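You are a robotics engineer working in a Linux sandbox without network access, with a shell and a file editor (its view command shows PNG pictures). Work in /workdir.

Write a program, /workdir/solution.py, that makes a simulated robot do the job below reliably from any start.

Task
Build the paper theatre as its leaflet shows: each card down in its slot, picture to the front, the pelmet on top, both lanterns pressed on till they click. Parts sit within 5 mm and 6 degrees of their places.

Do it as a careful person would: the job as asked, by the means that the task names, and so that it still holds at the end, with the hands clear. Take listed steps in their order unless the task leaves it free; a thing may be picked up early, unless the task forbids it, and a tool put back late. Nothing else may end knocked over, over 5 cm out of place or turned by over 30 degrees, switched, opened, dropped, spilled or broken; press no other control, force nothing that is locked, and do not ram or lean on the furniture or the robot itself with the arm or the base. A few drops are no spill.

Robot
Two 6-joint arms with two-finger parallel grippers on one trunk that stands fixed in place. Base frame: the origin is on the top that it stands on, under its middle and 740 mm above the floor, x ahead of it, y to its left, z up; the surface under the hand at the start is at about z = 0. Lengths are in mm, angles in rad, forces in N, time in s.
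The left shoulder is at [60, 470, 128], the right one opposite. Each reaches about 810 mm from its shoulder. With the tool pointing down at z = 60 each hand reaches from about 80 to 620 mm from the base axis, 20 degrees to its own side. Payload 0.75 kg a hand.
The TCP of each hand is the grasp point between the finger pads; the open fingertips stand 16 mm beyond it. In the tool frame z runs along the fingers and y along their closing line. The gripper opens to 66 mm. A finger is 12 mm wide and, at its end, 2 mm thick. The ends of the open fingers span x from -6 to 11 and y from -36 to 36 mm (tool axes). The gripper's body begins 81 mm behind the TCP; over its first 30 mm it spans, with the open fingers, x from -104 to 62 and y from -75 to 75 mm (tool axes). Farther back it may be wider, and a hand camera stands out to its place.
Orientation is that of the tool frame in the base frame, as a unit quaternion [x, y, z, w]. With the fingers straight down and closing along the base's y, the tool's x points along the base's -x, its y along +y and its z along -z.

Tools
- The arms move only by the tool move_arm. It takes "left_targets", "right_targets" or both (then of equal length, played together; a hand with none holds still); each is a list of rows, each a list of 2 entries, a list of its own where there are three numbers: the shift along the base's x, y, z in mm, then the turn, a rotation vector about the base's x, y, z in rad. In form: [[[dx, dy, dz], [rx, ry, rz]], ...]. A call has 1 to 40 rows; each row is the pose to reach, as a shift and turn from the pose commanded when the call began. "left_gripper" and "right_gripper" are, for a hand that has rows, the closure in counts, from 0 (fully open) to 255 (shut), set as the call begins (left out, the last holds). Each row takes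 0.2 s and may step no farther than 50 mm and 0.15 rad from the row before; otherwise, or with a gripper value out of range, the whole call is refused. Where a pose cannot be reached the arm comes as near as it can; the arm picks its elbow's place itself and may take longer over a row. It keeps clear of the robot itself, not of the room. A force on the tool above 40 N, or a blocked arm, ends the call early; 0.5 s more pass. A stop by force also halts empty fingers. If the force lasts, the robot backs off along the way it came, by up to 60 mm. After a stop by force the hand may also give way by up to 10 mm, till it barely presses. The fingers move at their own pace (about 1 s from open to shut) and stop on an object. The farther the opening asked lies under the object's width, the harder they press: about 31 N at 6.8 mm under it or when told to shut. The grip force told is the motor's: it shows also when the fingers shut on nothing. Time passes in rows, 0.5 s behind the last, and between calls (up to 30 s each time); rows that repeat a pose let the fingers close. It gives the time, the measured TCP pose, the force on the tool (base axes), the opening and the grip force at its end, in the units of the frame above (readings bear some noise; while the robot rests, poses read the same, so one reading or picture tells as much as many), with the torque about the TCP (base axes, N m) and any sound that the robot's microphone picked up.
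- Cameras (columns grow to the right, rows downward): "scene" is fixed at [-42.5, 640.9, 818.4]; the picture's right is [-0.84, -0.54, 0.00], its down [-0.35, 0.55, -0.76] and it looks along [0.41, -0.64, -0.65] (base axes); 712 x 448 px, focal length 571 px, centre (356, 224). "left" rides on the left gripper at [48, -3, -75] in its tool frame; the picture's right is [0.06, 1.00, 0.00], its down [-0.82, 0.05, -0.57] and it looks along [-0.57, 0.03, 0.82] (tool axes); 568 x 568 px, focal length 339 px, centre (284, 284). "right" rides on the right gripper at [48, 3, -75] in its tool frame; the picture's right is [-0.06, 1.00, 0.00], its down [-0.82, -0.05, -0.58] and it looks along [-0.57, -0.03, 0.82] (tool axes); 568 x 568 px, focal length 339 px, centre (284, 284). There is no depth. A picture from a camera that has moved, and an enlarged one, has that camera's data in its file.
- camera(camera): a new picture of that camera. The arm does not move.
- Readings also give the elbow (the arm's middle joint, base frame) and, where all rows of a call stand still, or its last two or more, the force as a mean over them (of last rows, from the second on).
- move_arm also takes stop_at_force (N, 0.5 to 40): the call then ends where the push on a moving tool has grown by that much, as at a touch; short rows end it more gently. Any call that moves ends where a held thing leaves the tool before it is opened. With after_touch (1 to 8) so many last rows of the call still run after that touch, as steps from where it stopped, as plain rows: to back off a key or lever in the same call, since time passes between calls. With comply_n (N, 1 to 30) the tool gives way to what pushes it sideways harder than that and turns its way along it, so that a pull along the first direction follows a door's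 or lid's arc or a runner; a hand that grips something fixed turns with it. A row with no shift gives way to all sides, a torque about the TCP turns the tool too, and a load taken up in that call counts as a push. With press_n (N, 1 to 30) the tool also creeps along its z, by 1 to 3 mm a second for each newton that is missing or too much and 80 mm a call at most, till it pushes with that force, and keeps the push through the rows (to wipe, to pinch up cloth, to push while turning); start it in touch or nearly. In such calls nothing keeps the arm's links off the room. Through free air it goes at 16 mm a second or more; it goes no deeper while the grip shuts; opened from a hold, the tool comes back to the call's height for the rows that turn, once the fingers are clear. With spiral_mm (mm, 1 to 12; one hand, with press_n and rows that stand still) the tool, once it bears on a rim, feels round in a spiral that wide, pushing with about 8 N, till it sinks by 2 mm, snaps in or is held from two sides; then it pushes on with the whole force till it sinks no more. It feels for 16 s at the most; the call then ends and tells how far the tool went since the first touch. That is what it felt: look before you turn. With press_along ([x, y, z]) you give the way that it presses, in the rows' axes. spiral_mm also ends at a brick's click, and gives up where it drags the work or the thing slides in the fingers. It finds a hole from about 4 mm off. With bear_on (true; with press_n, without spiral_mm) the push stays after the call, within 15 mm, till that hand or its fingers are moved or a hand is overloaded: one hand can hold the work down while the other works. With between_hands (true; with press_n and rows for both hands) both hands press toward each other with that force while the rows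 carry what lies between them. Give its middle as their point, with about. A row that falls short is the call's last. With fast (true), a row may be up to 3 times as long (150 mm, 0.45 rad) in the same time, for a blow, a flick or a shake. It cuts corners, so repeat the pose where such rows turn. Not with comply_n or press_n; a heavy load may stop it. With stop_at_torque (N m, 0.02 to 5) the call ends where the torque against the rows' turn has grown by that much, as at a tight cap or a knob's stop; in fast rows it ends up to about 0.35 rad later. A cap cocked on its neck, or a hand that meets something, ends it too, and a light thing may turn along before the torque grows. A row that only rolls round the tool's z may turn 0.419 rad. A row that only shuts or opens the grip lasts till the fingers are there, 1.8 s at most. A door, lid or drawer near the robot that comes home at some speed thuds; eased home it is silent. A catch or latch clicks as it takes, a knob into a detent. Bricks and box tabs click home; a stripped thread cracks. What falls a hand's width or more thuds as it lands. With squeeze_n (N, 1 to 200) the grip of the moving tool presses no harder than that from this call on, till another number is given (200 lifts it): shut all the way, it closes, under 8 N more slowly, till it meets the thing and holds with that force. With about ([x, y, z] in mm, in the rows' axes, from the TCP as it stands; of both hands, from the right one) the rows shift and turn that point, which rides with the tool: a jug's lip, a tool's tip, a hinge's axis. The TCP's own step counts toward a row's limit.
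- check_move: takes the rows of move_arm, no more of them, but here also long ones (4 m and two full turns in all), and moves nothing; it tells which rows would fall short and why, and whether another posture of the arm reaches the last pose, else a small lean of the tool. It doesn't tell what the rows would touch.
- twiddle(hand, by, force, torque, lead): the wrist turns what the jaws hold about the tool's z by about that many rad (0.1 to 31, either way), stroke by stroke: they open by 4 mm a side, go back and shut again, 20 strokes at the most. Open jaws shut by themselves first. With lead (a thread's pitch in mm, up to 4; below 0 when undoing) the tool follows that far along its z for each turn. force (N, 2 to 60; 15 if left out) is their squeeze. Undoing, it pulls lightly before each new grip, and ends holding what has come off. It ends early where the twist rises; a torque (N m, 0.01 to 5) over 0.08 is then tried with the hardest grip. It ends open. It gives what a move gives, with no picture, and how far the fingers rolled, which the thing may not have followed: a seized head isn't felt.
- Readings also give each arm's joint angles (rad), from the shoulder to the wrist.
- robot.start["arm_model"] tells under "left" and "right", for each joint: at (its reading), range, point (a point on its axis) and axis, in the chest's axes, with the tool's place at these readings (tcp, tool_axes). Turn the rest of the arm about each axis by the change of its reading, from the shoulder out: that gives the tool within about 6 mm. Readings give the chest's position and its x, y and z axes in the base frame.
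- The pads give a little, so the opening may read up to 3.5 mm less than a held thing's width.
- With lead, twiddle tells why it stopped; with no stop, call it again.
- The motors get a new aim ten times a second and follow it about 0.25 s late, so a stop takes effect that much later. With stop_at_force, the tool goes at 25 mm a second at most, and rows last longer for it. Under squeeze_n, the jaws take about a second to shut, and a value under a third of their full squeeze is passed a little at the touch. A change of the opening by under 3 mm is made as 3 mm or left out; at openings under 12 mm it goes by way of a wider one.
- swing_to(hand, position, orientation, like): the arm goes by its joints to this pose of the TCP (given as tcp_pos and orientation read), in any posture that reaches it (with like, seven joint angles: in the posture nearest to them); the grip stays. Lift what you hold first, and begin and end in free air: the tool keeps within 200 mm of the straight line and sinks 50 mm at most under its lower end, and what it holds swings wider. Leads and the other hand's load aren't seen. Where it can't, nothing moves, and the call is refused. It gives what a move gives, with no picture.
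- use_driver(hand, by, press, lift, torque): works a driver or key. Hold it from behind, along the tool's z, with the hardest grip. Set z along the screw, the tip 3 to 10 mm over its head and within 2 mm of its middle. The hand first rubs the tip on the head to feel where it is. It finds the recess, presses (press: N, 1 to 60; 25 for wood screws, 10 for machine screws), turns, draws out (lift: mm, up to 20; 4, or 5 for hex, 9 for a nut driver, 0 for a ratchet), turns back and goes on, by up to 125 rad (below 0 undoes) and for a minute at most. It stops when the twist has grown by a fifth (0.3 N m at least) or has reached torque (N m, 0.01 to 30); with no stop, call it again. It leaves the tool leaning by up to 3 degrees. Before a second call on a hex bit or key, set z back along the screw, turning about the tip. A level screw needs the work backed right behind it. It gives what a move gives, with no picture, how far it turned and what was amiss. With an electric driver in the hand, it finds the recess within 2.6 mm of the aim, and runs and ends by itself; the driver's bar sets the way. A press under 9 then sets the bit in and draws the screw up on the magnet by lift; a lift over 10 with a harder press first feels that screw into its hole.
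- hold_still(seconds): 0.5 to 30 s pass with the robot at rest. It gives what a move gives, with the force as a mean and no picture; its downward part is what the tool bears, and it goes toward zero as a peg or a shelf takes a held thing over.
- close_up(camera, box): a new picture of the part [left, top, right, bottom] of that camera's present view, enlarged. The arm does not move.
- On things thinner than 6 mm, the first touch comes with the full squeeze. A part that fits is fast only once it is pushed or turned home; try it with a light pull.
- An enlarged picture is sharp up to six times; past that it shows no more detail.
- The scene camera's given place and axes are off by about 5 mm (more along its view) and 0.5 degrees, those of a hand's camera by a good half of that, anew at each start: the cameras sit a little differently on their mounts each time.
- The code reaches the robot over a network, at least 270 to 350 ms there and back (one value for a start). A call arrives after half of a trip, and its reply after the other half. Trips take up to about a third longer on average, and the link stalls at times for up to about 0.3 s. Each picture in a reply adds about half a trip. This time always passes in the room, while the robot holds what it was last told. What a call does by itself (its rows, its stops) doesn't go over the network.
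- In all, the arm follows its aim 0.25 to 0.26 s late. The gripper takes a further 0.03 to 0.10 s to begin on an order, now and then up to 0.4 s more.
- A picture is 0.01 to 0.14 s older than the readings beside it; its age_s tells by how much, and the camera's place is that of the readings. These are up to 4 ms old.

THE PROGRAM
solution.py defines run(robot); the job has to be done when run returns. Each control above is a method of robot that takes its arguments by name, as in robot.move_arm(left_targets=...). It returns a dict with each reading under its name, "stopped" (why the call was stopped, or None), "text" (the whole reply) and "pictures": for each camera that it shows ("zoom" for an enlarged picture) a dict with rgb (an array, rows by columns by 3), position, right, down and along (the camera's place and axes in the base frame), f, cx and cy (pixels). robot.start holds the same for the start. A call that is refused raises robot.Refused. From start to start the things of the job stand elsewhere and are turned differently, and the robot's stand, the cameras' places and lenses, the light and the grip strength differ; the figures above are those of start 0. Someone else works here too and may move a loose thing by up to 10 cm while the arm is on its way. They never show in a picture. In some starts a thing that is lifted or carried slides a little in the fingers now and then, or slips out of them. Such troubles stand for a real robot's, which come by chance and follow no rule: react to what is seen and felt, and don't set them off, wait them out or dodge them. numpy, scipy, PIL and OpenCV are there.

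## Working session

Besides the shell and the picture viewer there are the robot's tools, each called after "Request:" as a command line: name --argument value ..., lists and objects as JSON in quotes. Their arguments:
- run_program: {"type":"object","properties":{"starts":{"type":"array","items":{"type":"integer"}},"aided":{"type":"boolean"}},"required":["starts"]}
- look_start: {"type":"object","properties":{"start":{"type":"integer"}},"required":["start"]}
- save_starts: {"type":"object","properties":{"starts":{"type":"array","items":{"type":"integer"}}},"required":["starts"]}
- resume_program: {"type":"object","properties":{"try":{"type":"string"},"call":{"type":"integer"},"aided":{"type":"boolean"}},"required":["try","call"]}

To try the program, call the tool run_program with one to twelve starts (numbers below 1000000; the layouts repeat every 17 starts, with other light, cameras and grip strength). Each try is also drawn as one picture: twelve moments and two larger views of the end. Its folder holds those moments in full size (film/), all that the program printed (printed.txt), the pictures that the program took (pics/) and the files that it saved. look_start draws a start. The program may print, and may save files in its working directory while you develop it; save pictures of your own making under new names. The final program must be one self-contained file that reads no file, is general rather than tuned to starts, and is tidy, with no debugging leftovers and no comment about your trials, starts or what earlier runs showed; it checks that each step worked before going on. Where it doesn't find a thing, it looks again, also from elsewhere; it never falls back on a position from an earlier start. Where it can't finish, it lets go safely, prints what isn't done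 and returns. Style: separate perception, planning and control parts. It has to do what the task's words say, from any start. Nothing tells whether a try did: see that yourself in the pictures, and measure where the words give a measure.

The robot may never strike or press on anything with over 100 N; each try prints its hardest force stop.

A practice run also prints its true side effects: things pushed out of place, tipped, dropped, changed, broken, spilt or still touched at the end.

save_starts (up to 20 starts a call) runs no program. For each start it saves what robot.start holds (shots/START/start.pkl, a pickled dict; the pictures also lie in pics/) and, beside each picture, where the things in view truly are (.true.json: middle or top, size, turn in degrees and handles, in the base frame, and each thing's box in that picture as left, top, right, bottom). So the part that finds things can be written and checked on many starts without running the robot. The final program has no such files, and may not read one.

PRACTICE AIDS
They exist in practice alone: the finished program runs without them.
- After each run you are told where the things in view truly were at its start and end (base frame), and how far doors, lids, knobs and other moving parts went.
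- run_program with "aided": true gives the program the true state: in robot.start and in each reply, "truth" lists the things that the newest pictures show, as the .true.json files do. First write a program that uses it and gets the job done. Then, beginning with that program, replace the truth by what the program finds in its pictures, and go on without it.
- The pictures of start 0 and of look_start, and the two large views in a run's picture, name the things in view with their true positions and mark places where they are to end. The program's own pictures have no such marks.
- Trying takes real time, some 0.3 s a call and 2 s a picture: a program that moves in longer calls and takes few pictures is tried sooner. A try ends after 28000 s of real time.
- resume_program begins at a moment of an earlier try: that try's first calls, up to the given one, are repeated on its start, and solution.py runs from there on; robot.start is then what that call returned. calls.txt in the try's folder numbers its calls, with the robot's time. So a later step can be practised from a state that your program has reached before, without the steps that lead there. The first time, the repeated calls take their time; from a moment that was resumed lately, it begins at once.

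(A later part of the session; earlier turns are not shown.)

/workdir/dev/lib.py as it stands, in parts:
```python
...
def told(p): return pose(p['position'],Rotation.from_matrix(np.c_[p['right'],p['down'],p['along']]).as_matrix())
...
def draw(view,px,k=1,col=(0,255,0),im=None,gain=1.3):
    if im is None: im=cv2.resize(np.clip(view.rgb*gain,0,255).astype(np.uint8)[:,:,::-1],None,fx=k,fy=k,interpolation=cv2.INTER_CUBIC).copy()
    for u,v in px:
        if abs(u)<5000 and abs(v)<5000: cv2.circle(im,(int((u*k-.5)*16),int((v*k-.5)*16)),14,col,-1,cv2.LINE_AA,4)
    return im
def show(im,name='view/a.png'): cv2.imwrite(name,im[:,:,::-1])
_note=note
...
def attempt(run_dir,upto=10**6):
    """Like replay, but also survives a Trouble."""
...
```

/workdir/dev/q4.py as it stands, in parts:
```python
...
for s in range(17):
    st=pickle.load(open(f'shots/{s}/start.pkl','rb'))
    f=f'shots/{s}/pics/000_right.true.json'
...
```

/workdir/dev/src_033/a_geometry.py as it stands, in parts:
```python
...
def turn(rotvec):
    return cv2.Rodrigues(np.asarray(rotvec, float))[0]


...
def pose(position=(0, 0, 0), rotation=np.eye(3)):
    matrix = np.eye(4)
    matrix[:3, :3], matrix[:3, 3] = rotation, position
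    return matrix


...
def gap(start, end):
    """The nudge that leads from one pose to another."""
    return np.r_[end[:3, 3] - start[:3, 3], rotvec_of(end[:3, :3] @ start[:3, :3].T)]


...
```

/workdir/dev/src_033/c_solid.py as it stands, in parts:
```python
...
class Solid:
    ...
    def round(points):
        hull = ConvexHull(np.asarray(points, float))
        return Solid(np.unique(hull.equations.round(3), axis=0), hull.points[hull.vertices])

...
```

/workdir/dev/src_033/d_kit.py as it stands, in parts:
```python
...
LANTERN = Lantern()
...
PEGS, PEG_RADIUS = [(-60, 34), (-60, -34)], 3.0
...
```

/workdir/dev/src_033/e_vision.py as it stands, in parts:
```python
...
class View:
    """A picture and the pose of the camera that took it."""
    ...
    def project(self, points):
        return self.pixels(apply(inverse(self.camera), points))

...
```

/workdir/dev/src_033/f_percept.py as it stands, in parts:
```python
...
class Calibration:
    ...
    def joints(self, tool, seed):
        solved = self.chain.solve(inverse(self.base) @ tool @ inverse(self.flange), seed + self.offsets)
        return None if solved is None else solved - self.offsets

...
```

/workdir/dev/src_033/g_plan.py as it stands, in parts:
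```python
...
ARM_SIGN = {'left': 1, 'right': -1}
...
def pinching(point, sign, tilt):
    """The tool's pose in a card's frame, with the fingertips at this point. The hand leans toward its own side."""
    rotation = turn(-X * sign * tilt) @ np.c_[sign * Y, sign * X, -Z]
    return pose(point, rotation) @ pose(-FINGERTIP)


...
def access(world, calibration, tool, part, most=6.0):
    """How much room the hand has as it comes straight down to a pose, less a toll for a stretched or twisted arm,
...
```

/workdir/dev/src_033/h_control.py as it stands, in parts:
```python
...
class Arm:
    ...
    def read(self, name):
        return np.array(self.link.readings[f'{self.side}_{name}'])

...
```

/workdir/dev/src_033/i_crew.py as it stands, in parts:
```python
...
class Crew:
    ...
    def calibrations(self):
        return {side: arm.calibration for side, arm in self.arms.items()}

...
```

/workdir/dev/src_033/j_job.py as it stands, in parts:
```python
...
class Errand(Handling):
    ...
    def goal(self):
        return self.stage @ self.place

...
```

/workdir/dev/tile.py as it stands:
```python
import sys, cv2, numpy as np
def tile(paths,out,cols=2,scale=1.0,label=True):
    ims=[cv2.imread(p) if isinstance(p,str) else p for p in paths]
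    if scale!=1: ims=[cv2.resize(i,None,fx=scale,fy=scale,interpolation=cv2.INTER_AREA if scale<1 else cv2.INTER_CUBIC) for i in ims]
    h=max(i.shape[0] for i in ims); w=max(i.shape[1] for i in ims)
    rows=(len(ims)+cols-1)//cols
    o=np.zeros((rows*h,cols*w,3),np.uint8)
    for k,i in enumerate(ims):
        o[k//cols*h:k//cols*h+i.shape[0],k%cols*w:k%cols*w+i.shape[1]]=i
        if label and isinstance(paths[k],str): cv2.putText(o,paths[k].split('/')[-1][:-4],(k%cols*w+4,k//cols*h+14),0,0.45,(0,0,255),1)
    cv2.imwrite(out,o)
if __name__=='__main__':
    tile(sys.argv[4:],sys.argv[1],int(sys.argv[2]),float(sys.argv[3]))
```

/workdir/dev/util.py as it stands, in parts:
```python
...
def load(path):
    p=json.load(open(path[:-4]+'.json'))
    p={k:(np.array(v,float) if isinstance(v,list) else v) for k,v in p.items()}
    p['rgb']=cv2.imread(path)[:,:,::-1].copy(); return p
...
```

Request:
run_program --starts '[26,43,53,34,35,37,38,39,40,41,42,44]'

```text
start 26: the program ran to its end; ended at 1322 s after 728 calls; force stops 0; side effects: none; picture: runs/033_start26/film.png
truly, at the start (base frame, mm): flower bed card middle [184.0, 128.0, 21.0], turned -90.0 degrees; goose card middle [234.0, 58.0, 37.0], turned -90.0 degrees; owl card middle [234.0, 198.0, 40.0], turned -90.0 degrees; cake card middle [234.0, 128.0, 45.0], turned -90.0 degrees; hills card middle [289.0, 128.0, 37.0], turned -90.0 degrees; night sky card middle [356.0, 128.0, 69.0], turned -90.0 degrees; blossom tree card middle [287.0, -278.0, 57.0], turned -90.0 degrees; blossom tree card middle [291.0, -418.0, 57.0], turned -90.0 degrees; fir tree card middle [287.0, -348.0, 60.0], turned -90.0 degrees; fir tree card middle [352.0, -423.0, 60.0], turned -90.0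 degrees; curtain card middle [352.0, -351.0, 71.0], turned -90.0 degrees; curtain card middle [356.0, -265.0, 71.0], turned -90.0 degrees; red pelmet middle [234.0, -348.0, 25.0], turned -90.0 degrees; yellow lantern middle [195.0, -324.0, 27.0], turned -85.0 degrees; yellow lantern middle [181.0, -382.0, 24.0], turned -97.0 degrees; album leaflet middle [563.0, 550.0, 133.0], turned -90.0 degrees
truly, at the end (base frame, mm): flower bed card middle [214.0, -116.0, 27.0], turned -90.0 degrees; goose card middle [238.0, -92.0, 43.0], turned -90.0 degrees; owl card middle [238.0, -141.0, 46.0], turned -90.0 degrees; cake card middle [262.0, -116.0, 51.0], turned -91.0 degrees; hills card middle [286.0, -116.0, 43.0], turned -90.0 degrees; night sky card middle [308.0, -116.0, 75.0], turned -90.0 degrees; blossom tree card middle [238.0, -47.0, 63.0], turned -90.0 degrees; blossom tree card middle [238.0, -187.0, 63.0], turned -90.0 degrees; fir tree card middle [262.0, -66.0, 66.0], turned -90.0 degrees; fir tree card middle [262.0, -167.0, 66.0], turned -90.0 degrees; curtain card middle [190.0, -41.0, 77.0], turned -89.0 degrees; curtain card middle [192.0, -191.0, 77.0], turned -89.0 degrees; red pelmet middle [192.0, -117.0, 153.0], turned -89.0 degrees; yellow lantern middle [190.0, -82.0, 33.0], turned -64.0 degrees; yellow lantern middle [190.0, -150.0, 33.0], turned 116.0 degrees; album front cover middle [262.0, 350.0, 18.0], turned -90.0 degrees
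The theatre is built.

start 43: the program ran to its end; ended at 1122 s after 652 calls; force stops 0; side effects: none; picture: runs/033_start43/film.png
truly, at the start (base frame, mm): flower bed card middle [184.0, 128.0, 21.0], turned -90.0 degrees; goose card middle [234.0, 58.0, 37.0], turned -90.0 degrees; owl card middle [234.0, 198.0, 40.0], turned -90.0 degrees; cake card middle [234.0, 128.0, 45.0], turned -90.0 degrees; hills card middle [289.0, 128.0, 37.0], turned -90.0 degrees; night sky card middle [356.0, 128.0, 69.0], turned -90.0 degrees; blossom tree card middle [287.0, -278.0, 57.0], turned -90.0 degrees; blossom tree card middle [291.0, -418.0, 57.0], turned -90.0 degrees; fir tree card middle [287.0, -348.0, 60.0], turned -90.0 degrees; fir tree card middle [352.0, -423.0, 60.0], turned -90.0 degrees; curtain card middle [352.0, -351.0, 71.0], turned -90.0 degrees; curtain card middle [356.0, -265.0, 71.0], turned -90.0 degrees; red pelmet middle [234.0, -348.0, 25.0], turned -90.0 degrees; yellow lantern middle [195.0, -324.0, 27.0], turned -85.0 degrees; yellow lantern middle [181.0, -382.0, 24.0], turned -97.0 degrees; album leaflet middle [563.0, 550.0, 133.0], turned -90.0 degrees
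truly, at the end (base frame, mm): flower bed card middle [215.0, -114.0, 27.0], turned -91.0 degrees; goose card middle [239.0, -89.0, 43.0], turned -91.0 degrees; owl card middle [238.0, -139.0, 46.0], turned -91.0 degrees; cake card middle [263.0, -115.0, 51.0], turned -91.0 degrees; hills card middle [287.0, -115.0, 43.0], turned -91.0 degrees; night sky card middle [313.0, -115.0, 75.0], turned -91.0 degrees; blossom tree card middle [240.0, -44.0, 63.0], turned -91.0 degrees; blossom tree card middle [237.0, -185.0, 63.0], turned -91.0 degrees; fir tree card middle [264.0, -65.0, 66.0], turned -91.0 degrees; fir tree card middle [262.0, -165.0, 66.0], turned -91.0 degrees; curtain card middle [192.0, -38.0, 77.0], turned -90.0 degrees; curtain card middle [191.0, -189.0, 77.0], turned -90.0 degrees; red pelmet middle [192.0, -114.0, 153.0], turned -90.0 degrees; yellow lantern middle [191.0, -80.0, 33.0], turned -51.0 degrees; yellow lantern middle [190.0, -148.0, 33.0], turned 115.0 degrees; album front cover middle [262.0, 350.0, 18.0], turned -90.0 degrees
The theatre is built.

start 53: the program ran to its end; ended at 1224 s after 678 calls; force stops 0; side effects: none; picture: runs/033_start53/film.png
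truly, at the start (base frame, mm): flower bed card middle [234.0, 178.0, 21.0], turned -90.0 degrees; goose card middle [284.0, 108.0, 37.0], turned -90.0 degrees; owl card middle [284.0, 248.0, 40.0], turned -90.0 degrees; cake card middle [284.0, 178.0, 45.0], turned -90.0 degrees; hills card middle [339.0, 178.0, 37.0], turned -90.0 degrees; night sky card middle [406.0, 178.0, 69.0], turned -90.0 degrees; blossom tree card middle [337.0, -228.0, 57.0], turned -90.0 degrees; blossom tree card middle [341.0, -368.0, 57.0], turned -90.0 degrees; fir tree card middle [337.0, -298.0, 60.0], turned -90.0 degrees; fir tree card middle [402.0, -373.0, 60.0], turned -90.0 degrees; curtain card middle [402.0, -301.0, 71.0], turned -90.0 degrees; curtain card middle [406.0, -215.0, 71.0], turned -90.0 degrees; red pelmet middle [284.0, -298.0, 25.0], turned -90.0 degrees; yellow lantern middle [223.0, -254.0, 24.0], turned -69.0 degrees; yellow lantern middle [234.0, -376.0, 27.0], turned -82.0 degrees; theatre stage middle [299.0, -60.0, 15.0], turned -90.0 degrees
truly, at the end (base frame, mm): flower bed card middle [263.0, -61.0, 27.0], turned -90.0 degrees; goose card middle [287.0, -35.0, 43.0], turned -90.0 degrees; owl card middle [288.0, -86.0, 46.0], turned -90.0 degrees; cake card middle [311.0, -60.0, 51.0], turned -90.0 degrees; hills card middle [335.0, -61.0, 43.0], turned -90.0 degrees; night sky card middle [361.0, -62.0, 75.0], turned -90.0 degrees; blossom tree card middle [287.0, 9.0, 63.0], turned -90.0 degrees; blossom tree card middle [287.0, -131.0, 63.0], turned -90.0 degrees; fir tree card middle [311.0, -11.0, 66.0], turned -89.0 degrees; fir tree card middle [311.0, -111.0, 66.0], turned -89.0 degrees; curtain card middle [239.0, 14.0, 77.0],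 turned -89.0 degrees; curtain card middle [240.0, -136.0, 77.0], turned -90.0 degrees; red pelmet middle [241.0, -62.0, 153.0], turned -89.0 degrees; yellow lantern middle [239.0, -95.0, 33.0], turned -153.0 degrees; yellow lantern middle [239.0, -27.0, 33.0], turned -20.0 degrees; album front cover middle [312.0, 400.0, 18.0], turned -90.0 degrees
The theatre is built.

start 34: the program ran to its end; ended at 1265 s after 700 calls; force stops 0; side effects: none; picture: runs/033_start34/film.png
truly, at the start (base frame, mm): flower bed card middle [234.0, 128.0, 21.0], turned -90.0 degrees; goose card middle [284.0, 58.0, 37.0], turned -90.0 degrees; owl card middle [284.0, 198.0, 40.0], turned -90.0 degrees; cake card middle [284.0, 128.0, 45.0], turned -90.0 degrees; hills card middle [339.0, 128.0, 37.0], turned -90.0 degrees; night sky card middle [406.0, 128.0, 69.0], turned -90.0 degrees; blossom tree card middle [337.0, -278.0, 57.0], turned -90.0 degrees; blossom tree card middle [341.0, -418.0, 57.0], turned -90.0 degrees; fir tree card middle [337.0, -348.0, 60.0], turned -90.0 degrees; fir tree card middle [402.0, -423.0, 60.0], turned -90.0 degrees; curtain card middle [402.0, -351.0, 71.0], turned -90.0 degrees; curtain card middle [406.0, -265.0, 71.0], turned -90.0 degrees; red pelmet middle [284.0, -348.0, 25.0], turned -90.0 degrees; yellow lantern middle [250.0, -316.0, 27.0], turned -82.0 degrees; yellow lantern middle [244.0, -402.0, 24.0], turned 172.0 degrees; spacer strip middle [362.0, 450.0, 15.0], turned -90.0 degrees
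truly, at the end (base frame, mm): flower bed card middle [261.0, -108.0, 27.0], turned -90.0 degrees; goose card middle [285.0, -82.0, 43.0], turned -90.0 degrees; owl card middle [285.0, -132.0, 46.0], turned -90.0 degrees; cake card middle [309.0, -108.0, 51.0], turned -90.0 degrees; hills card middle [333.0, -107.0, 43.0], turned -90.0 degrees; night sky card middle [357.0, -107.0, 75.0], turned -90.0 degrees; blossom tree card middle [283.0, -38.0, 63.0], turned -90.0 degrees; blossom tree card middle [285.0, -177.0, 63.0], turned -90.0 degrees; fir tree card middle [309.0, -58.0, 66.0], turned -90.0 degrees; fir tree card middle [311.0, -158.0, 66.0], turned -90.0 degrees; curtain card middle [237.0, -32.0, 77.0], turned -89.0 degrees; curtain card middle [238.0, -183.0, 77.0], turned -89.0 degrees; red pelmet middle [238.0, -108.0, 153.0], turned -89.0 degrees; yellow lantern middle [237.0, -74.0, 33.0], turned 2.0 degrees; yellow lantern middle [237.0, -142.0, 33.0], turned 153.0 degrees; album front cover middle [312.0, 350.0, 18.0], turned -90.0 degrees
The theatre is built.

start 35: the program ran to its end; ended at 1294 s after 723 calls; force stops 0; side effects: none; picture: runs/033_start35/film.png
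truly, at the start (base frame, mm): flower bed card middle [234.0, 128.0, 21.0], turned -90.0 degrees; goose card middle [284.0, 58.0, 37.0], turned -90.0 degrees; owl card middle [284.0, 198.0, 40.0], turned -90.0 degrees; cake card middle [284.0, 128.0, 45.0], turned -90.0 degrees; hills card middle [339.0, 128.0, 37.0], turned -90.0 degrees; night sky card middle [406.0, 128.0, 69.0], turned -90.0 degrees; blossom tree card middle [338.0, -278.0, 57.0], turned -90.0 degrees; blossom tree card middle [341.0, -418.0, 57.0], turned -90.0 degrees; fir tree card middle [338.0, -348.0, 60.0], turned -90.0 degrees; fir tree card middle [403.0, -423.0, 60.0], turned -90.0 degrees; curtain card middle [402.0, -350.0, 71.0], turned -90.0 degrees; curtain card middle [406.0, -265.0, 71.0], turned -90.0 degrees; red pelmet middle [284.0, -348.0, 25.0], turned -90.0 degrees; yellow lantern middle [234.0, -327.0, 27.0], turned -102.0 degrees; yellow lantern middle [250.0, -391.0, 27.0], turned -97.0 degrees; theatre stage middle [299.0, -110.0, 15.0], turned -90.0 degrees
truly, at the end (base frame, mm): flower bed card middle [262.0, -114.0, 27.0], turned -90.0 degrees; goose card middle [286.0, -88.0, 43.0], turned -89.0 degrees; owl card middle [286.0, -138.0, 46.0], turned -90.0 degrees; cake card middle [310.0, -113.0, 51.0], turned -90.0 degrees; hills card middle [334.0, -113.0, 43.0], turned -90.0 degrees; night sky card middle [356.0, -114.0, 75.0], turned -90.0 degrees; blossom tree card middle [286.0, -43.0, 63.0], turned -90.0 degrees; blossom tree card middle [286.0, -183.0, 63.0], turned -90.0 degrees; fir tree card middle [310.0, -63.0, 66.0], turned -90.0 degrees; fir tree card middle [310.0, -163.0, 66.0], turned -90.0 degrees; curtain card middle [239.0, -38.0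, 77.0], turned -89.0 degrees; curtain card middle [240.0, -188.0, 77.0], turned -90.0 degrees; red pelmet middle [240.0, -114.0, 153.0], turned -89.0 degrees; yellow lantern middle [238.0, -79.0, 33.0], turned -44.0 degrees; yellow lantern middle [238.0, -147.0, 33.0], turned -175.0 degrees; album front cover middle [312.0, 350.0, 18.0], turned -90.0 degrees
The theatre is built.

start 37: the program ran to its end; ended at 242 s after 90 calls; force stops 0; side effects: none; picture: runs/033_start37/film.png
truly, at the start (base frame, mm): flower bed card middle [184.0, 128.0, 21.0], turned -90.0 degrees; goose card middle [234.0, 58.0, 37.0], turned -90.0 degrees; owl card middle [234.0, 198.0, 40.0], turned -90.0 degrees; cake card middle [234.0, 128.0, 45.0], turned -90.0 degrees; hills card middle [289.0, 128.0, 37.0], turned -90.0 degrees; night sky card middle [356.0, 128.0, 69.0], turned -90.0 degrees; blossom tree card middle [287.0, -278.0, 57.0], turned -90.0 degrees; blossom tree card middle [291.0, -418.0, 57.0], turned -90.0 degrees; fir tree card middle [287.0, -348.0, 60.0], turned -90.0 degrees; fir tree card middle [352.0, -423.0, 60.0], turned -90.0 degrees; curtain card middle [352.0, -351.0, 71.0], turned -90.0 degrees; curtain card middle [356.0, -265.0, 71.0], turned -90.0 degrees; red pelmet middle [234.0, -348.0, 25.0], turned -90.0 degrees; yellow lantern middle [190.0, -290.0, 27.0], turned -98.0 degrees; yellow lantern middle [193.0, -354.0, 27.0], turned -86.0 degrees; album leaflet middle [563.0, 550.0, 133.0], turned -90.0 degrees
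truly, at the end (base frame, mm): flower bed card middle [184.0, 128.0, 21.0], turned -90.0 degrees; goose card middle [234.0, 58.0, 37.0], turned -90.0 degrees; owl card middle [234.0, 198.0, 40.0], turned -90.0 degrees; cake card middle [234.0, 128.0, 45.0], turned -90.0 degrees; hills card middle [289.0, 128.0, 37.0], turned -90.0 degrees; night sky card middle [356.0, 128.0, 69.0], turned -90.0 degrees; blossom tree card middle [287.0, -278.0, 57.0], turned -90.0 degrees; blossom tree card middle [291.0, -418.0, 57.0], turned -90.0 degrees; fir tree card middle [287.0, -348.0, 60.0], turned -90.0 degrees; fir tree card middle [352.0, -423.0, 60.0], turned -90.0 degrees; curtain card middle [352.0, -351.0, 71.0], turned -90.0 degrees; curtain card middle [356.0, -265.0, 71.0], turned -90.0 degrees; red pelmet middle [234.0, -348.0, 25.0], turned -90.0 degrees; yellow lantern middle [190.0, -290.0, 27.0], turned -98.0 degrees; yellow lantern middle [193.0, -354.0, 27.0], turned -86.0 degrees; album front cover middle [262.0, 350.0, 18.0], turned -90.0 degrees
Stopped: neither arm can take the lantern to its place. Not done: lantern, lantern, flower bed, goose, owl, cake, hills, fir tree, fir tree, blossom tree, blossom tree, night sky, left curtain, right curtain, pelmet.

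start 38: the program ran to its end; ended at 1217 s after 710 calls; force stops 0; side effects: none; picture: runs/033_start38/film.png
truly, at the start (base frame, mm): flower bed card middle [184.0, 78.0, 21.0], turned -90.0 degrees; goose card middle [234.0, 8.0, 37.0], turned -90.0 degrees; owl card middle [234.0, 148.0, 40.0], turned -90.0 degrees; cake card middle [234.0, 78.0, 45.0], turned -90.0 degrees; hills card middle [289.0, 78.0, 37.0], turned -90.0 degrees; night sky card middle [356.0, 78.0, 69.0], turned -90.0 degrees; blossom tree card middle [287.0, -328.0, 57.0], turned -90.0 degrees; blossom tree card middle [291.0, -468.0, 57.0], turned -90.0 degrees; fir tree card middle [287.0, -398.0, 60.0], turned -90.0 degrees; fir tree card middle [352.0, -473.0, 60.0], turned -90.0 degrees; curtain card middle [352.0, -401.0, 71.0], turned -90.0 degrees; curtain card middle [356.0, -315.0, 71.0], turned -90.0 degrees; red pelmet middle [234.0, -398.0, 25.0], turned -90.0 degrees; yellow lantern middle [186.0, -350.0, 27.0], turned -111.0 degrees; yellow lantern middle [188.0, -436.0, 24.0], turned 177.0 degrees; album leaflet middle [563.0, 500.0, 133.0], turned -90.0 degrees
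truly, at the end (base frame, mm): flower bed card middle [210.0, -169.0, 27.0], turned -89.0 degrees; goose card middle [234.0, -144.0, 43.0], turned -89.0 degrees; owl card middle [234.0, -194.0, 46.0], turned -89.0 degrees; cake card middle [258.0, -169.0, 51.0], turned -89.0 degrees; hills card middle [282.0, -168.0, 43.0], turned -89.0 degrees; night sky card middle [304.0, -168.0, 75.0], turned -89.0 degrees; blossom tree card middle [233.0, -99.0, 63.0], turned -89.0 degrees; blossom tree card middle [235.0, -239.0, 63.0], turned -89.0 degrees; fir tree card middle [257.0, -119.0, 66.0], turned -89.0 degrees; fir tree card middle [259.0, -219.0, 66.0], turned -89.0 degrees; curtain card middle [185.0, -93.0, 77.0], turned -88.0 degrees; curtain card middle [188.0, -244.0, 77.0], turned -89.0 degrees; red pelmet middle [187.0, -169.0, 153.0], turned -88.0 degrees; yellow lantern middle [186.0, -135.0, 33.0], turned -49.0 degrees; yellow lantern middle [186.0, -203.0, 33.0], turned 125.0 degrees; album front cover middle [262.0, 300.0, 18.0], turned -90.0 degrees
The theatre is built.

start 39: the program ran to its end; ended at 1162 s after 680 calls; force stops 0; side effects: none; picture: runs/033_start39/film.png
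truly, at the start (base frame, mm): flower bed card middle [184.0, 178.0, 21.0], turned -90.0 degrees; goose card middle [234.0, 108.0, 37.0], turned -90.0 degrees; owl card middle [234.0, 248.0, 40.0], turned -90.0 degrees; cake card middle [234.0, 178.0, 45.0], turned -90.0 degrees; hills card middle [289.0, 178.0, 37.0], turned -90.0 degrees; night sky card middle [356.0, 178.0, 69.0], turned -90.0 degrees; blossom tree card middle [287.0, -228.0, 57.0], turned -90.0 degrees; blossom tree card middle [291.0, -368.0, 57.0], turned -90.0 degrees; fir tree card middle [287.0, -298.0, 60.0], turned -90.0 degrees; fir tree card middle [352.0, -373.0, 60.0], turned -90.0 degrees; curtain card middle [352.0, -301.0, 71.0], turned -90.0 degrees; curtain card middle [356.0, -215.0, 71.0], turned -90.0 degrees; red pelmet middle [234.0, -298.0, 25.0], turned -90.0 degrees; yellow lantern middle [190.0, -292.0, 27.0], turned -97.0 degrees; yellow lantern middle [194.0, -351.0, 27.0], turned -102.0 degrees; theatre stage middle [249.0, -60.0, 15.0], turned -90.0 degrees
truly, at the end (base frame, mm): flower bed card middle [214.0, -65.0, 27.0], turned -90.0 degrees; goose card middle [238.0, -39.0, 43.0], turned -90.0 degrees; owl card middle [238.0, -89.0, 46.0], turned -90.0 degrees; cake card middle [262.0, -65.0, 51.0], turned -90.0 degrees; hills card middle [285.0, -65.0, 43.0], turned -90.0 degrees; night sky card middle [307.0, -66.0, 75.0], turned -90.0 degrees; blossom tree card middle [238.0, 6.0, 63.0], turned -90.0 degrees; blossom tree card middle [237.0, -135.0, 63.0], turned -90.0 degrees; fir tree card middle [262.0, -16.0, 66.0], turned -90.0 degrees; fir tree card middle [261.0, -115.0, 66.0], turned -90.0 degrees; curtain card middle [189.0, 11.0, 77.0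], turned -90.0 degrees; curtain card middle [190.0, -139.0, 77.0], turned -90.0 degrees; red pelmet middle [189.0, -65.0, 153.0], turned -89.0 degrees; yellow lantern middle [190.0, -30.0, 33.0], turned -64.0 degrees; yellow lantern middle [189.0, -98.0, 33.0], turned -13.0 degrees; spacer strip middle [312.0, 500.0, 15.0], turned -90.0 degrees
The theatre is built.

start 40: the program ran to its end; ended at 1153 s after 654 calls; force stops 0; side effects: none; picture: runs/033_start40/film.png
truly, at the start (base frame, mm): flower bed card middle [234.0, 78.0, 21.0], turned -90.0 degrees; goose card middle [284.0, 8.0, 37.0], turned -90.0 degrees; owl card middle [284.0, 148.0, 40.0], turned -90.0 degrees; cake card middle [284.0, 78.0, 45.0], turned -90.0 degrees; hills card middle [339.0, 78.0, 37.0], turned -90.0 degrees; night sky card middle [406.0, 78.0, 69.0], turned -90.0 degrees; blossom tree card middle [337.0, -328.0, 57.0], turned -90.0 degrees; blossom tree card middle [341.0, -468.0, 57.0], turned -90.0 degrees; fir tree card middle [337.0, -398.0, 60.0], turned -90.0 degrees; fir tree card middle [402.0, -473.0, 60.0], turned -90.0 degrees; curtain card middle [402.0, -401.0, 71.0], turned -90.0 degrees; curtain card middle [406.0, -315.0, 71.0], turned -90.0 degrees; red pelmet middle [284.0, -398.0, 25.0], turned -90.0 degrees; yellow lantern middle [236.0, -361.0, 27.0], turned -95.0 degrees; yellow lantern middle [241.0, -460.0, 27.0], turned -109.0 degrees; spacer strip middle [362.0, 450.0, 15.0], turned -90.0 degrees
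truly, at the end (base frame, mm): flower bed card middle [262.0, -160.0, 27.0], turned -90.0 degrees; goose card middle [286.0, -135.0, 43.0], turned -90.0 degrees; owl card middle [286.0, -185.0, 46.0], turned -90.0 degrees; cake card middle [310.0, -161.0, 51.0], turned -90.0 degrees; hills card middle [333.0, -160.0, 43.0], turned -90.0 degrees; night sky card middle [355.0, -160.0, 75.0], turned -90.0 degrees; blossom tree card middle [285.0, -90.0, 63.0], turned -90.0 degrees; blossom tree card middle [286.0, -230.0, 63.0], turned -90.0 degrees; fir tree card middle [309.0, -111.0, 66.0], turned -90.0 degrees; fir tree card middle [310.0, -210.0, 66.0], turned -90.0 degrees; curtain card middle [236.0, -84.0, 77.0], turned -89.0 degrees; curtain card middle [238.0, -235.0, 77.0], turned -89.0 degrees; red pelmet middle [236.0, -160.0, 153.0], turned -89.0 degrees; yellow lantern middle [238.0, -126.0, 33.0], turned -35.0 degrees; yellow lantern middle [238.0, -194.0, 33.0], turned 6.0 degrees; thumb nut middle [224.0, 325.0, 12.0], turned -90.0 degrees
The theatre is built.

start 41: the program ran to its end; ended at 1190 s after 663 calls; force stops 0; side effects: none; picture: runs/033_start41/film.png
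truly, at the start (base frame, mm): flower bed card middle [234.0, 178.0, 21.0], turned -90.0 degrees; goose card middle [284.0, 108.0, 37.0], turned -90.0 degrees; owl card middle [284.0, 248.0, 40.0], turned -90.0 degrees; cake card middle [284.0, 178.0, 45.0], turned -90.0 degrees; hills card middle [339.0, 178.0, 37.0], turned -90.0 degrees; night sky card middle [406.0, 178.0, 69.0], turned -90.0 degrees; blossom tree card middle [337.0, -228.0, 57.0], turned -90.0 degrees; blossom tree card middle [341.0, -368.0, 57.0], turned -90.0 degrees; fir tree card middle [337.0, -298.0, 60.0], turned -90.0 degrees; fir tree card middle [402.0, -373.0, 60.0], turned -90.0 degrees; curtain card middle [402.0, -301.0, 71.0], turned -90.0 degrees; curtain card middle [406.0, -215.0, 71.0], turned -90.0 degrees; red pelmet middle [284.0, -298.0, 25.0], turned -90.0 degrees; yellow lantern middle [247.0, -285.0, 27.0], turned -101.0 degrees; yellow lantern middle [232.0, -362.0, 27.0], turned -85.0 degrees; theatre stage middle [299.0, -60.0, 15.0], turned -90.0 degrees
truly, at the end (base frame, mm): flower bed card middle [263.0, -64.0, 27.0], turned -90.0 degrees; goose card middle [287.0, -39.0, 43.0], turned -90.0 degrees; owl card middle [287.0, -89.0, 46.0], turned -90.0 degrees; cake card middle [311.0, -64.0, 51.0], turned -90.0 degrees; hills card middle [336.0, -63.0, 43.0], turned -90.0 degrees; night sky card middle [358.0, -64.0, 75.0], turned -90.0 degrees; blossom tree card middle [287.0, 6.0, 63.0], turned -90.0 degrees; blossom tree card middle [290.0, -133.0, 63.0], turned -90.0 degrees; fir tree card middle [311.0, -14.0, 66.0], turned -89.0 degrees; fir tree card middle [311.0, -114.0, 66.0], turned -89.0 degrees; curtain card middle [239.0, 11.0, 77.0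], turned -89.0 degrees; curtain card middle [241.0, -140.0, 77.0], turned -89.0 degrees; red pelmet middle [241.0, -65.0, 153.0], turned -88.0 degrees; yellow lantern middle [239.0, -30.0, 33.0], turned -9.0 degrees; yellow lantern middle [239.0, -98.0, 33.0], turned -27.0 degrees; spacer strip middle [362.0, 500.0, 15.0], turned -90.0 degrees
The theatre is built.

start 42: the program ran to its end; ended at 1420 s after 821 calls; force stops 0; side effects: none; picture: runs/033_start42/film.png
truly, at the start (base frame, mm): flower bed card middle [234.0, 178.0, 21.0], turned -90.0 degrees; goose card middle [284.0, 108.0, 37.0], turned -90.0 degrees; owl card middle [284.0, 248.0, 40.0], turned -90.0 degrees; cake card middle [284.0, 178.0, 45.0], turned -90.0 degrees; hills card middle [339.0, 178.0, 37.0], turned -90.0 degrees; night sky card middle [406.0, 178.0, 69.0], turned -90.0 degrees; blossom tree card middle [338.0, -228.0, 57.0], turned -90.0 degrees; blossom tree card middle [341.0, -368.0, 57.0], turned -90.0 degrees; fir tree card middle [338.0, -298.0, 60.0], turned -90.0 degrees; fir tree card middle [403.0, -373.0, 60.0], turned -90.0 degrees; curtain card middle [402.0, -300.0, 71.0], turned -90.0 degrees; curtain card middle [406.0, -215.0, 71.0], turned -90.0 degrees; red pelmet middle [284.0, -298.0, 25.0], turned -90.0 degrees; yellow lantern middle [229.0, -244.0, 27.0], turned -100.0 degrees; yellow lantern middle [229.0, -320.0, 27.0], turned -92.0 degrees; theatre stage middle [299.0, -60.0, 15.0], turned -90.0 degrees
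truly, at the end (base frame, mm): flower bed card middle [261.0, -63.0, 27.0], turned -89.0 degrees; goose card middle [284.0, -37.0, 43.0], turned -89.0 degrees; owl card middle [285.0, -88.0, 46.0], turned -89.0 degrees; cake card middle [309.0, -62.0, 51.0], turned -89.0 degrees; hills card middle [333.0, -62.0, 43.0], turned -89.0 degrees; night sky card middle [359.0, -61.0, 75.0], turned -89.0 degrees; blossom tree card middle [284.0, 8.0, 63.0], turned -88.0 degrees; blossom tree card middle [286.0, -132.0, 63.0], turned -89.0 degrees; fir tree card middle [308.0, -12.0, 66.0], turned -89.0 degrees; fir tree card middle [310.0, -113.0, 66.0], turned -88.0 degrees; curtain card middle [235.0, 12.0, 77.0], turned -88.0 degrees; curtain card middle [239.0, -139.0, 77.0], turned -88.0 degrees; red pelmet middle [237.0, -64.0, 153.0], turned -88.0 degrees; yellow lantern middle [237.0, -98.0, 33.0], turned -72.0 degrees; yellow lantern middle [236.0, -30.0, 33.0], turned -28.0 degrees; album front cover middle [312.0, 400.0, 18.0], turned -90.0 degrees
The theatre is built.

start 44: the program ran to its end; ended at 1237 s after 736 calls; force stops 0; side effects: none; picture: runs/033_start44/film.png
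truly, at the start (base frame, mm): flower bed card middle [184.0, 178.0, 21.0], turned -90.0 degrees; goose card middle [234.0, 108.0, 37.0], turned -90.0 degrees; owl card middle [234.0, 248.0, 40.0], turned -90.0 degrees; cake card middle [234.0, 178.0, 45.0], turned -90.0 degrees; hills card middle [289.0, 178.0, 37.0], turned -90.0 degrees; night sky card middle [356.0, 178.0, 69.0], turned -90.0 degrees; blossom tree card middle [287.0, -228.0, 57.0], turned -90.0 degrees; blossom tree card middle [291.0, -368.0, 57.0], turned -90.0 degrees; fir tree card middle [287.0, -298.0, 60.0], turned -90.0 degrees; fir tree card middle [352.0, -373.0, 60.0], turned -90.0 degrees; curtain card middle [352.0, -301.0, 71.0], turned -90.0 degrees; curtain card middle [356.0, -215.0, 71.0], turned -90.0 degrees; red pelmet middle [234.0, -298.0, 25.0], turned -90.0 degrees; yellow lantern middle [189.0, -226.0, 27.0], turned -105.0 degrees; yellow lantern middle [183.0, -326.0, 24.0], turned 149.0 degrees; theatre stage middle [249.0, -60.0, 15.0], turned -90.0 degrees
truly, at the end (base frame, mm): flower bed card middle [213.0, -62.0, 27.0], turned -90.0 degrees; goose card middle [237.0, -36.0, 43.0], turned -90.0 degrees; owl card middle [237.0, -86.0, 46.0], turned -90.0 degrees; cake card middle [261.0, -61.0, 51.0], turned -89.0 degrees; hills card middle [285.0, -61.0, 43.0], turned -90.0 degrees; night sky card middle [309.0, -61.0, 75.0], turned -90.0 degrees; blossom tree card middle [237.0, 9.0, 63.0], turned -89.0 degrees; blossom tree card middle [235.0, -132.0, 63.0], turned -90.0 degrees; fir tree card middle [261.0, -11.0, 66.0], turned -89.0 degrees; fir tree card middle [261.0, -111.0, 66.0], turned -90.0 degrees; curtain card middle [187.0, 14.0, 77.0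], turned -89.0 degrees; curtain card middle [189.0, -136.0, 77.0], turned -89.0 degrees; red pelmet middle [187.0, -62.0, 153.0], turned -89.0 degrees; yellow lantern middle [189.0, -27.0, 33.0], turned -61.0 degrees; yellow lantern middle [189.0, -95.0, 33.0], turned 100.0 degrees; spacer strip middle [312.0, 500.0, 15.0], turned -90.0 degrees
The theatre is built.
```

```bash
cd /workdir && cut -c1-160 runs/033_start37/notes.txt | grep -v "lantern \[.* -0\.[0-9]*$" | head -50; python3 dev/tab.py 033 | cut -c1-200
```

```text
[18] calibrate right [ 240.34 -106.96   22.  ] [3.02 3.71 3.47 3.88 2.93 3.02 3.77]
[34] calibrate left [ 277.58 -103.87   22.  ] [7.19 4.97 6.8  4.47 5.05 6.79 2.45]
[36]   stage [-0.45 -0.39  0.04 -0.04  0.08 -0.04] 1.00 365
[38] rack 0 [255.34 131.94  15.32] 0.84
[40] rack 1 [ 261.75 -345.04   15.91] 0.73
[42]   lantern [ 186.4  -351.88   23.  ] [0. 0. 1.] 0.75
[42]   lantern [ 182.97 -287.55   23.  ] [0. 0. 1.] 0.74
[42] FAULT neither arm can take the lantern to its place 
[44]   stage [ 0.2   0.09  0.9  -0.08  0.15  0.06] 0.99 387
[46]   lantern [ 186.49 -352.27   23.  ] [0. 0. 1.] 0.63
[46]   lantern [ 183.45 -288.16   23.  ] [0. 0. 1.] 0.58
[46] FAULT neither arm can take the lantern to its place 
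[48]   stage [-0.13  0.15  0.13  0.05  0.11 -0.05] 0.98 387
[50]   lantern [ 186.64 -352.29   23.  ] [0. 0. 1.] 0.62
[50]   lantern [ 183.07 -288.37   23.  ] [0. 0. 1.] 0.61
[50] FAULT neither arm can take the lantern to its place 
[52]   stage [-0.26  0.05  0.48  0.04  0.1  -0.02] 0.99 387
[54]   lantern [ 186.36 -352.17   23.  ] [0. 0. 1.] 0.79
[54]   lantern [ 183.02 -288.03   23.  ] [0. 0. 1.] 0.75
[54] FAULT neither arm can take the lantern to its place 
[56]   stage [ 0.05  0.02  0.21 -0.01  0.15  0.08] 0.99 388
[58]   lantern [ 186.33 -352.22   23.  ] [0. 0. 1.] 0.78
[58]   lantern [ 183.09 -288.46   23.  ] [0. 0. 1.] 0.78
[58] FAULT neither arm can take the lantern to its place 
[60]   stage [ 0.05 -0.01  0.45  0.01  0.15  0.04] 0.99 384
[62]   lantern [ 186.88 -352.18   23.  ] [0. 0. 1.] 0.69
[62]   lantern [ 183.42 -287.69   23.  ] [0. 0. 1.] 0.66
[62] FAULT neither arm can take the lantern to its place 
[64]   stage [ 0.03 -0.07  0.43 -0.02  0.09 -0.17] 0.99 386
[66]   lantern [ 186.55 -352.34   23.  ] [0. 0. 1.] 0.71
[66]   lantern [ 183.37 -288.12   23.  ] [0. 0. 1.] 0.70
[66] FAULT neither arm can take the lantern to its place 
[68]   stage [-0.12  0.05  0.4   0.01  0.15  0.05] 0.98 388
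[70]   lantern [ 186.48 -352.39   23.  ] [0. 0. 1.] 0.70
[70]   lantern [ 183.08 -288.2    23.  ] [0. 0. 1.] 0.73
[70] FAULT neither arm can take the lantern to its place 
[72]   stage [ 0.1   0.    0.21 -0.04  0.15  0.08] 0.98 386
[74]   lantern [ 186.48 -352.23   23.  ] [0. 0. 1.] 0.75
[74]   lantern [ 183.05 -287.9    23.  ] [0. 0. 1.] 0.78
[74]   lantern [ 344.42 -272.85   24.  ] [-0.74  0.67  0.  ] 0.22
[74] FAULT neither arm can take the lantern to its place 
[76]   stage [ 0.28 -0.09  0.4   0.03  0.08 -0.05] 0.98 387
[78]   lantern [ 186.67 -352.85   23.  ] [0. 0. 1.] 0.64
[78]   lantern [ 183.6  -288.33   23.  ] [0. 0. 1.] 0.61
[78] FAULT neither arm can take the lantern to its place 
[80]   stage [-0.31  0.18  0.24  0.03  0.17  0.05] 0.99 386
[82]   lantern [ 186.32 -352.32   23.  ] [0. 0. 1.] 0.70
[82]   lantern [ 183.24 -287.86   23.  ] [0. 0. 1.] 0.68
[82] FAULT neither arm can take the lantern to its place 
[84]   stage [ 0.19 -0.12  0.8  -0.03  0.1  -0.06] 0.99 386
start26 lantern/r0:10['FAULT a lantern is not where it was'] lantern/r0:79 lantern/r30:30 lantern/r45:30 lantern/r0:43 flower/l24:51A2 goose/r16:29 owl/l40:58A2S7 cake/l32:35S1 hills/l24:31 firtre/r0:
start34 lantern/r0:62P2 lantern/r0:28 lantern/r45:9['FAULT a lantern is not where it was'] lantern/r25:27 lantern/r0:58P2 flower/l32:27 goose/r24:29 owl/l40:33 cake/l32:30 hills/l24:29 firtre/r0:39 fi
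start35 lantern/r0:60 lantern/r0:10['FAULT a lantern is not where it was'] lantern/r0:74P3 flower/r32:29S1 goose/r16:28 owl/l40:57A2S7 cake/l32:35S2 hills/l24:30 firtre/r0:39 firtre/r0:37 blossom/r0:3
   survey FAULT neither arm can take the lantern to its place
   survey FAULT neither arm can take the lantern to its place
   survey FAULT neither arm can take the lantern to its place
   survey FAULT neither arm can take the lantern to its place
   survey FAULT neither arm can take the lantern to its place
   survey FAULT neither arm can take the lantern to its place
   survey FAULT neither arm can take the lantern to its place
   survey FAULT neither arm can take the lantern to its place
   survey FAULT neither arm can take the lantern to its place
   survey FAULT neither arm can take the lantern to its place
   survey FAULT neither arm can take the lantern to its place
   survey FAULT neither arm can take the lantern to its place
   survey GIVE UP lf.crew, *details)
start37 
start38 lantern/r0:63P2 lantern/r0:28 lantern/r45:28 lantern/r0:51 flower/r16:29 goose/r8:29 owl/r40:31S1 cake/r16:34 hills/l40:31 firtre/r0:37 firtre/r0:36 blossom/r0:34 blossom/r0:36 nights/r40:40S2
start39 lantern/r0:49 lantern/r0:41 flower/l16:30 goose/l16:31 owl/l24:35 cake/l16:42 hills/l8:56A2 firtre/r0:40S1 firtre/r0:39 blossom/r8:30 blossom/r0:34 nights/l24:37S4 leftcu/r8:75A3S12 rightc/r0:
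start40 lantern/r0:48 lantern/r0:60P2 flower/r16:29 goose/r8:29 owl/r40:31 cake/r16:35S1 hills/r24:28 firtre/r0:34 firtre/r0:36 blossom/r0:32 blossom/r0:33 nights/r48:35S4 leftcu/r0:35 rightc/r0:86A3S
start41 lantern/r0:44 lantern/r0:57P2 flower/l16:43A2 goose/l16:31 owl/l24:56A2S7 cake/l24:34 hills/l16:31 firtre/r8:40 firtre/r0:35 blossom/r8:32 blossom/r0:32 nights/l24:30 leftcu/r16:32 rightc/r0:7
start42 lantern/r0:43 lantern/r0:67P2 flower/l16:30 goose/l16:29 owl/l32:57A2S7 cake/l24:37S1 hills/l16:32 firtre/r8:39 firtre/r0:34 blossom/r8:30 blossom/r0:33 nights/l24:87A2S12['FAULT an arm cannot
start43 lantern/r0:55 lantern/r30:28 lantern/r45:28 lantern/r0:44 flower/l24:35S1 goose/r16:29 owl/l32:35 cake/l32:33 hills/l24:29 firtre/r0:36 firtre/r0:36 blossom/r0:33 blossom/r0:33 nights/l32:30 l
start44 lantern/r0:85P3 lantern/r45:29 lantern/r0:41 flower/l16:30 goose/l16:31 owl/l24:34 cake/l16:34 hills/l8:75A3 firtre/r0:39 firtre/r0:39 blossom/r8:31 blossom/r0:34 nights/l24:34 leftcu/r16:33 r
start53 lantern/r38:7['FAULT a lantern is not where it was'] lantern/r0:47 lantern/r0:27 lantern/r45:27 lantern/r0:41 flower/l16:29 goose/l16:32 owl/l24:41S1 cake/l24:36 hills/l16:32 firtre/r8:40 firt
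```

```bash
cd /workdir && cat > dev/g4.py <<'EOF'
exec(open('dev/lib.py').read())
b=attempt('runs/033_start37',42)
w=b.world; cal=b.crew.calibrations(); l=b.lanterns[0]; goal=w.stage.pose@pose([*PEGS[0],0])
print(cal['right'].offsets, gap(np.eye(4),cal['right'].base))
for side in cal:
    grip=pinching(LANTERN.grips[0],ARM_SIGN[side],0)
    p=access(w,cal[side],goal@grip,l); print(side,'placing',p and (p[0],p[1]))
    for yaw in LANTERN.yaws:
        t=l.pose@pose(rotation=turn(Z*yaw))@grip
        a=access(w,cal[side],t,l)
        c=cal[side]
        print(side,round(yaw,1),a and (round(a[0],1),a[1][0]), c.joints(t,np.array([.8,-.6,2.7,0,1,0])) if side=='right' and not a else '')
    break_=1
EOF
python3 dev/g4.py | head -40; grep -h FAULT runs/033_start*/notes.txt | grep -v neither | cut -c1-100
```

```text
[ 0.   -0.   -0.    0.03  0.03 -0.01] [ 0.   -0.    1.27  0.    0.01 -0.  ]
left placing None
left 0.0 None 
left 0.5 None 
left 1.0 None 
left 1.6 None 
left 2.1 None 
left 2.6 None 
left 3.1 None 
left 3.7 None 
left 4.2 None 
left 4.7 None 
left 5.2 None 
left 5.8 None 
right placing (np.float64(4.942928323338816), [array([ 1.28,  0.34,  1.75, -0.04,  1.02, -0.29]), array([ 1.29,  0.2 ,  1.44, -0.04,  1.47, -0.29])])
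right 0.0 None [ 0.78 -0.38  2.65 -0.04  0.85 -0.78]
right 0.5 None [ 0.78 -0.39  2.65 -0.04  0.85 -1.31]
right 1.0 None [ 0.77 -0.4   2.66 -0.03  0.85 -1.84]
right 1.6 None [ 0.76 -0.4   2.66 -0.03  0.85 -2.37]
right 2.1 None [ 0.75 -0.4   2.66 -0.03  0.86 -2.9 ]
right 2.6 None [ 0.74 -0.4   2.66 -0.03  0.86  2.85]
right 3.1 None [ 0.74 -0.39  2.65 -0.03  0.86  2.32]
right 3.7 (np.float64(3.3), array([ 0.74, -0.38,  2.65, -0.04,  0.86,  1.8 ])) 
right 4.2 (np.float64(4.7), array([ 0.75, -0.38,  2.64, -0.04,  0.85,  1.28])) 
right 4.7 (np.float64(4.8), array([ 0.75, -0.37,  2.64, -0.04,  0.85,  0.77])) 
right 5.2 None [ 0.76 -0.37  2.64 -0.04  0.85  0.25]
right 5.8 None [ 0.77 -0.38  2.64 -0.04  0.85 -0.26]
[44] FAULT a lantern is not where it was 
[139] FAULT a lantern is not where it was 
[105] FAULT a lantern is not where it was 
[530] FAULT an arm cannot reach that far 
[44] FAULT a lantern is not where it was 
```

```bash
cd /workdir; python3 - <<'EOF'
import pickle,glob,numpy as np
for d in sorted(glob.glob('runs/*')):
    try: st,L=pickle.load(open(d+'/log.pkl','rb'))
    except: continue
    try:
        e=[(r['right_elbow'][1],r['left_elbow'][1],r['stopped']) for n,a,r in L if 'right_elbow' in r]
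    except Exception as x: continue
    if not e: continue
    r=min(x[0] for x in e); l=max(x[1] for x in e)
    if r<-562 or l>562: print(d[5:],r,l,[(x[0],x[1],x[2][:25]) for x in e if x[2] and (x[0]<-550 or x[1]>550)][:2])
EOF
```

```text
009_start12 -622.0 447.9 [(-622.0, 447.0, 'stopped in row 6 (right h')]
```

View /workdir/runs/033_start37/film.png

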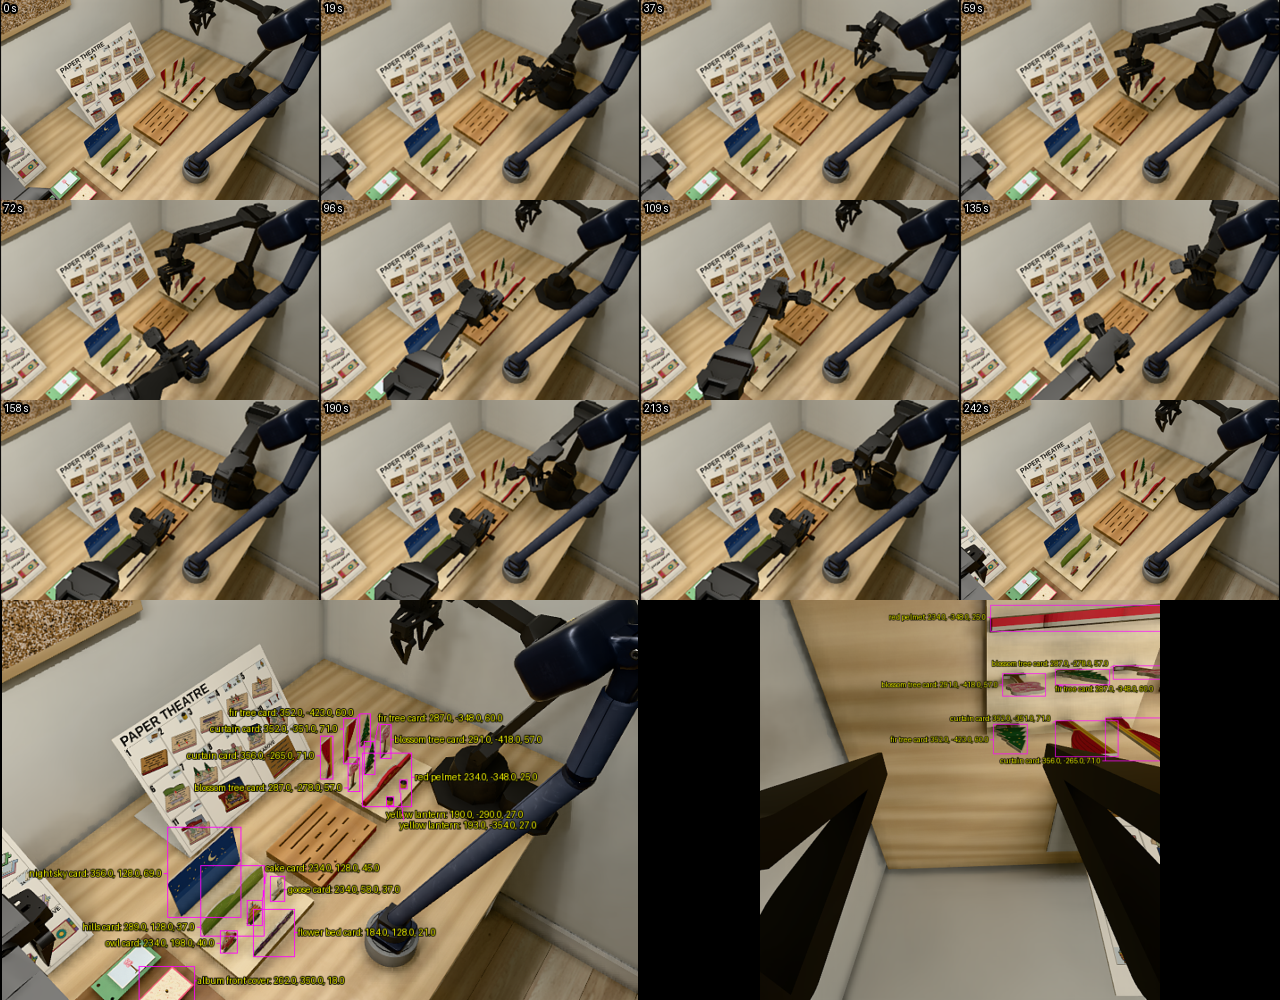

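```bash
cd /workdir && cat > dev/g5.py <<'EOF'
exec(open('dev/lib.py').read())
ims=[]
for s in (2,5,12,3,4,6):
    st=pickle.load(open(f'shots/{s}/start.pkl','rb')); p=st['pictures']['scene']; v=View(p,told(p))
    im=draw(v,[],2)
    for y,c in ((-610,(0,0,255)),(-660,(0,255,0)),(-710,(255,0,0))):
        im=draw(v,v.project(np.c_[np.arange(0,700,25),np.full(28,y),np.zeros(28)]),2,c,im)
    im=im[60:420,640:1300].copy(); cv2.putText(im,str(s),(5,30),0,1,(0,255,255),2); ims.append(im)
cv2.imwrite('view/a.png',np.vstack([np.hstack(ims[i:i+2]) for i in (0,2,4)]))
EOF
python3 dev/g5.py
```

```text
(no output)
```

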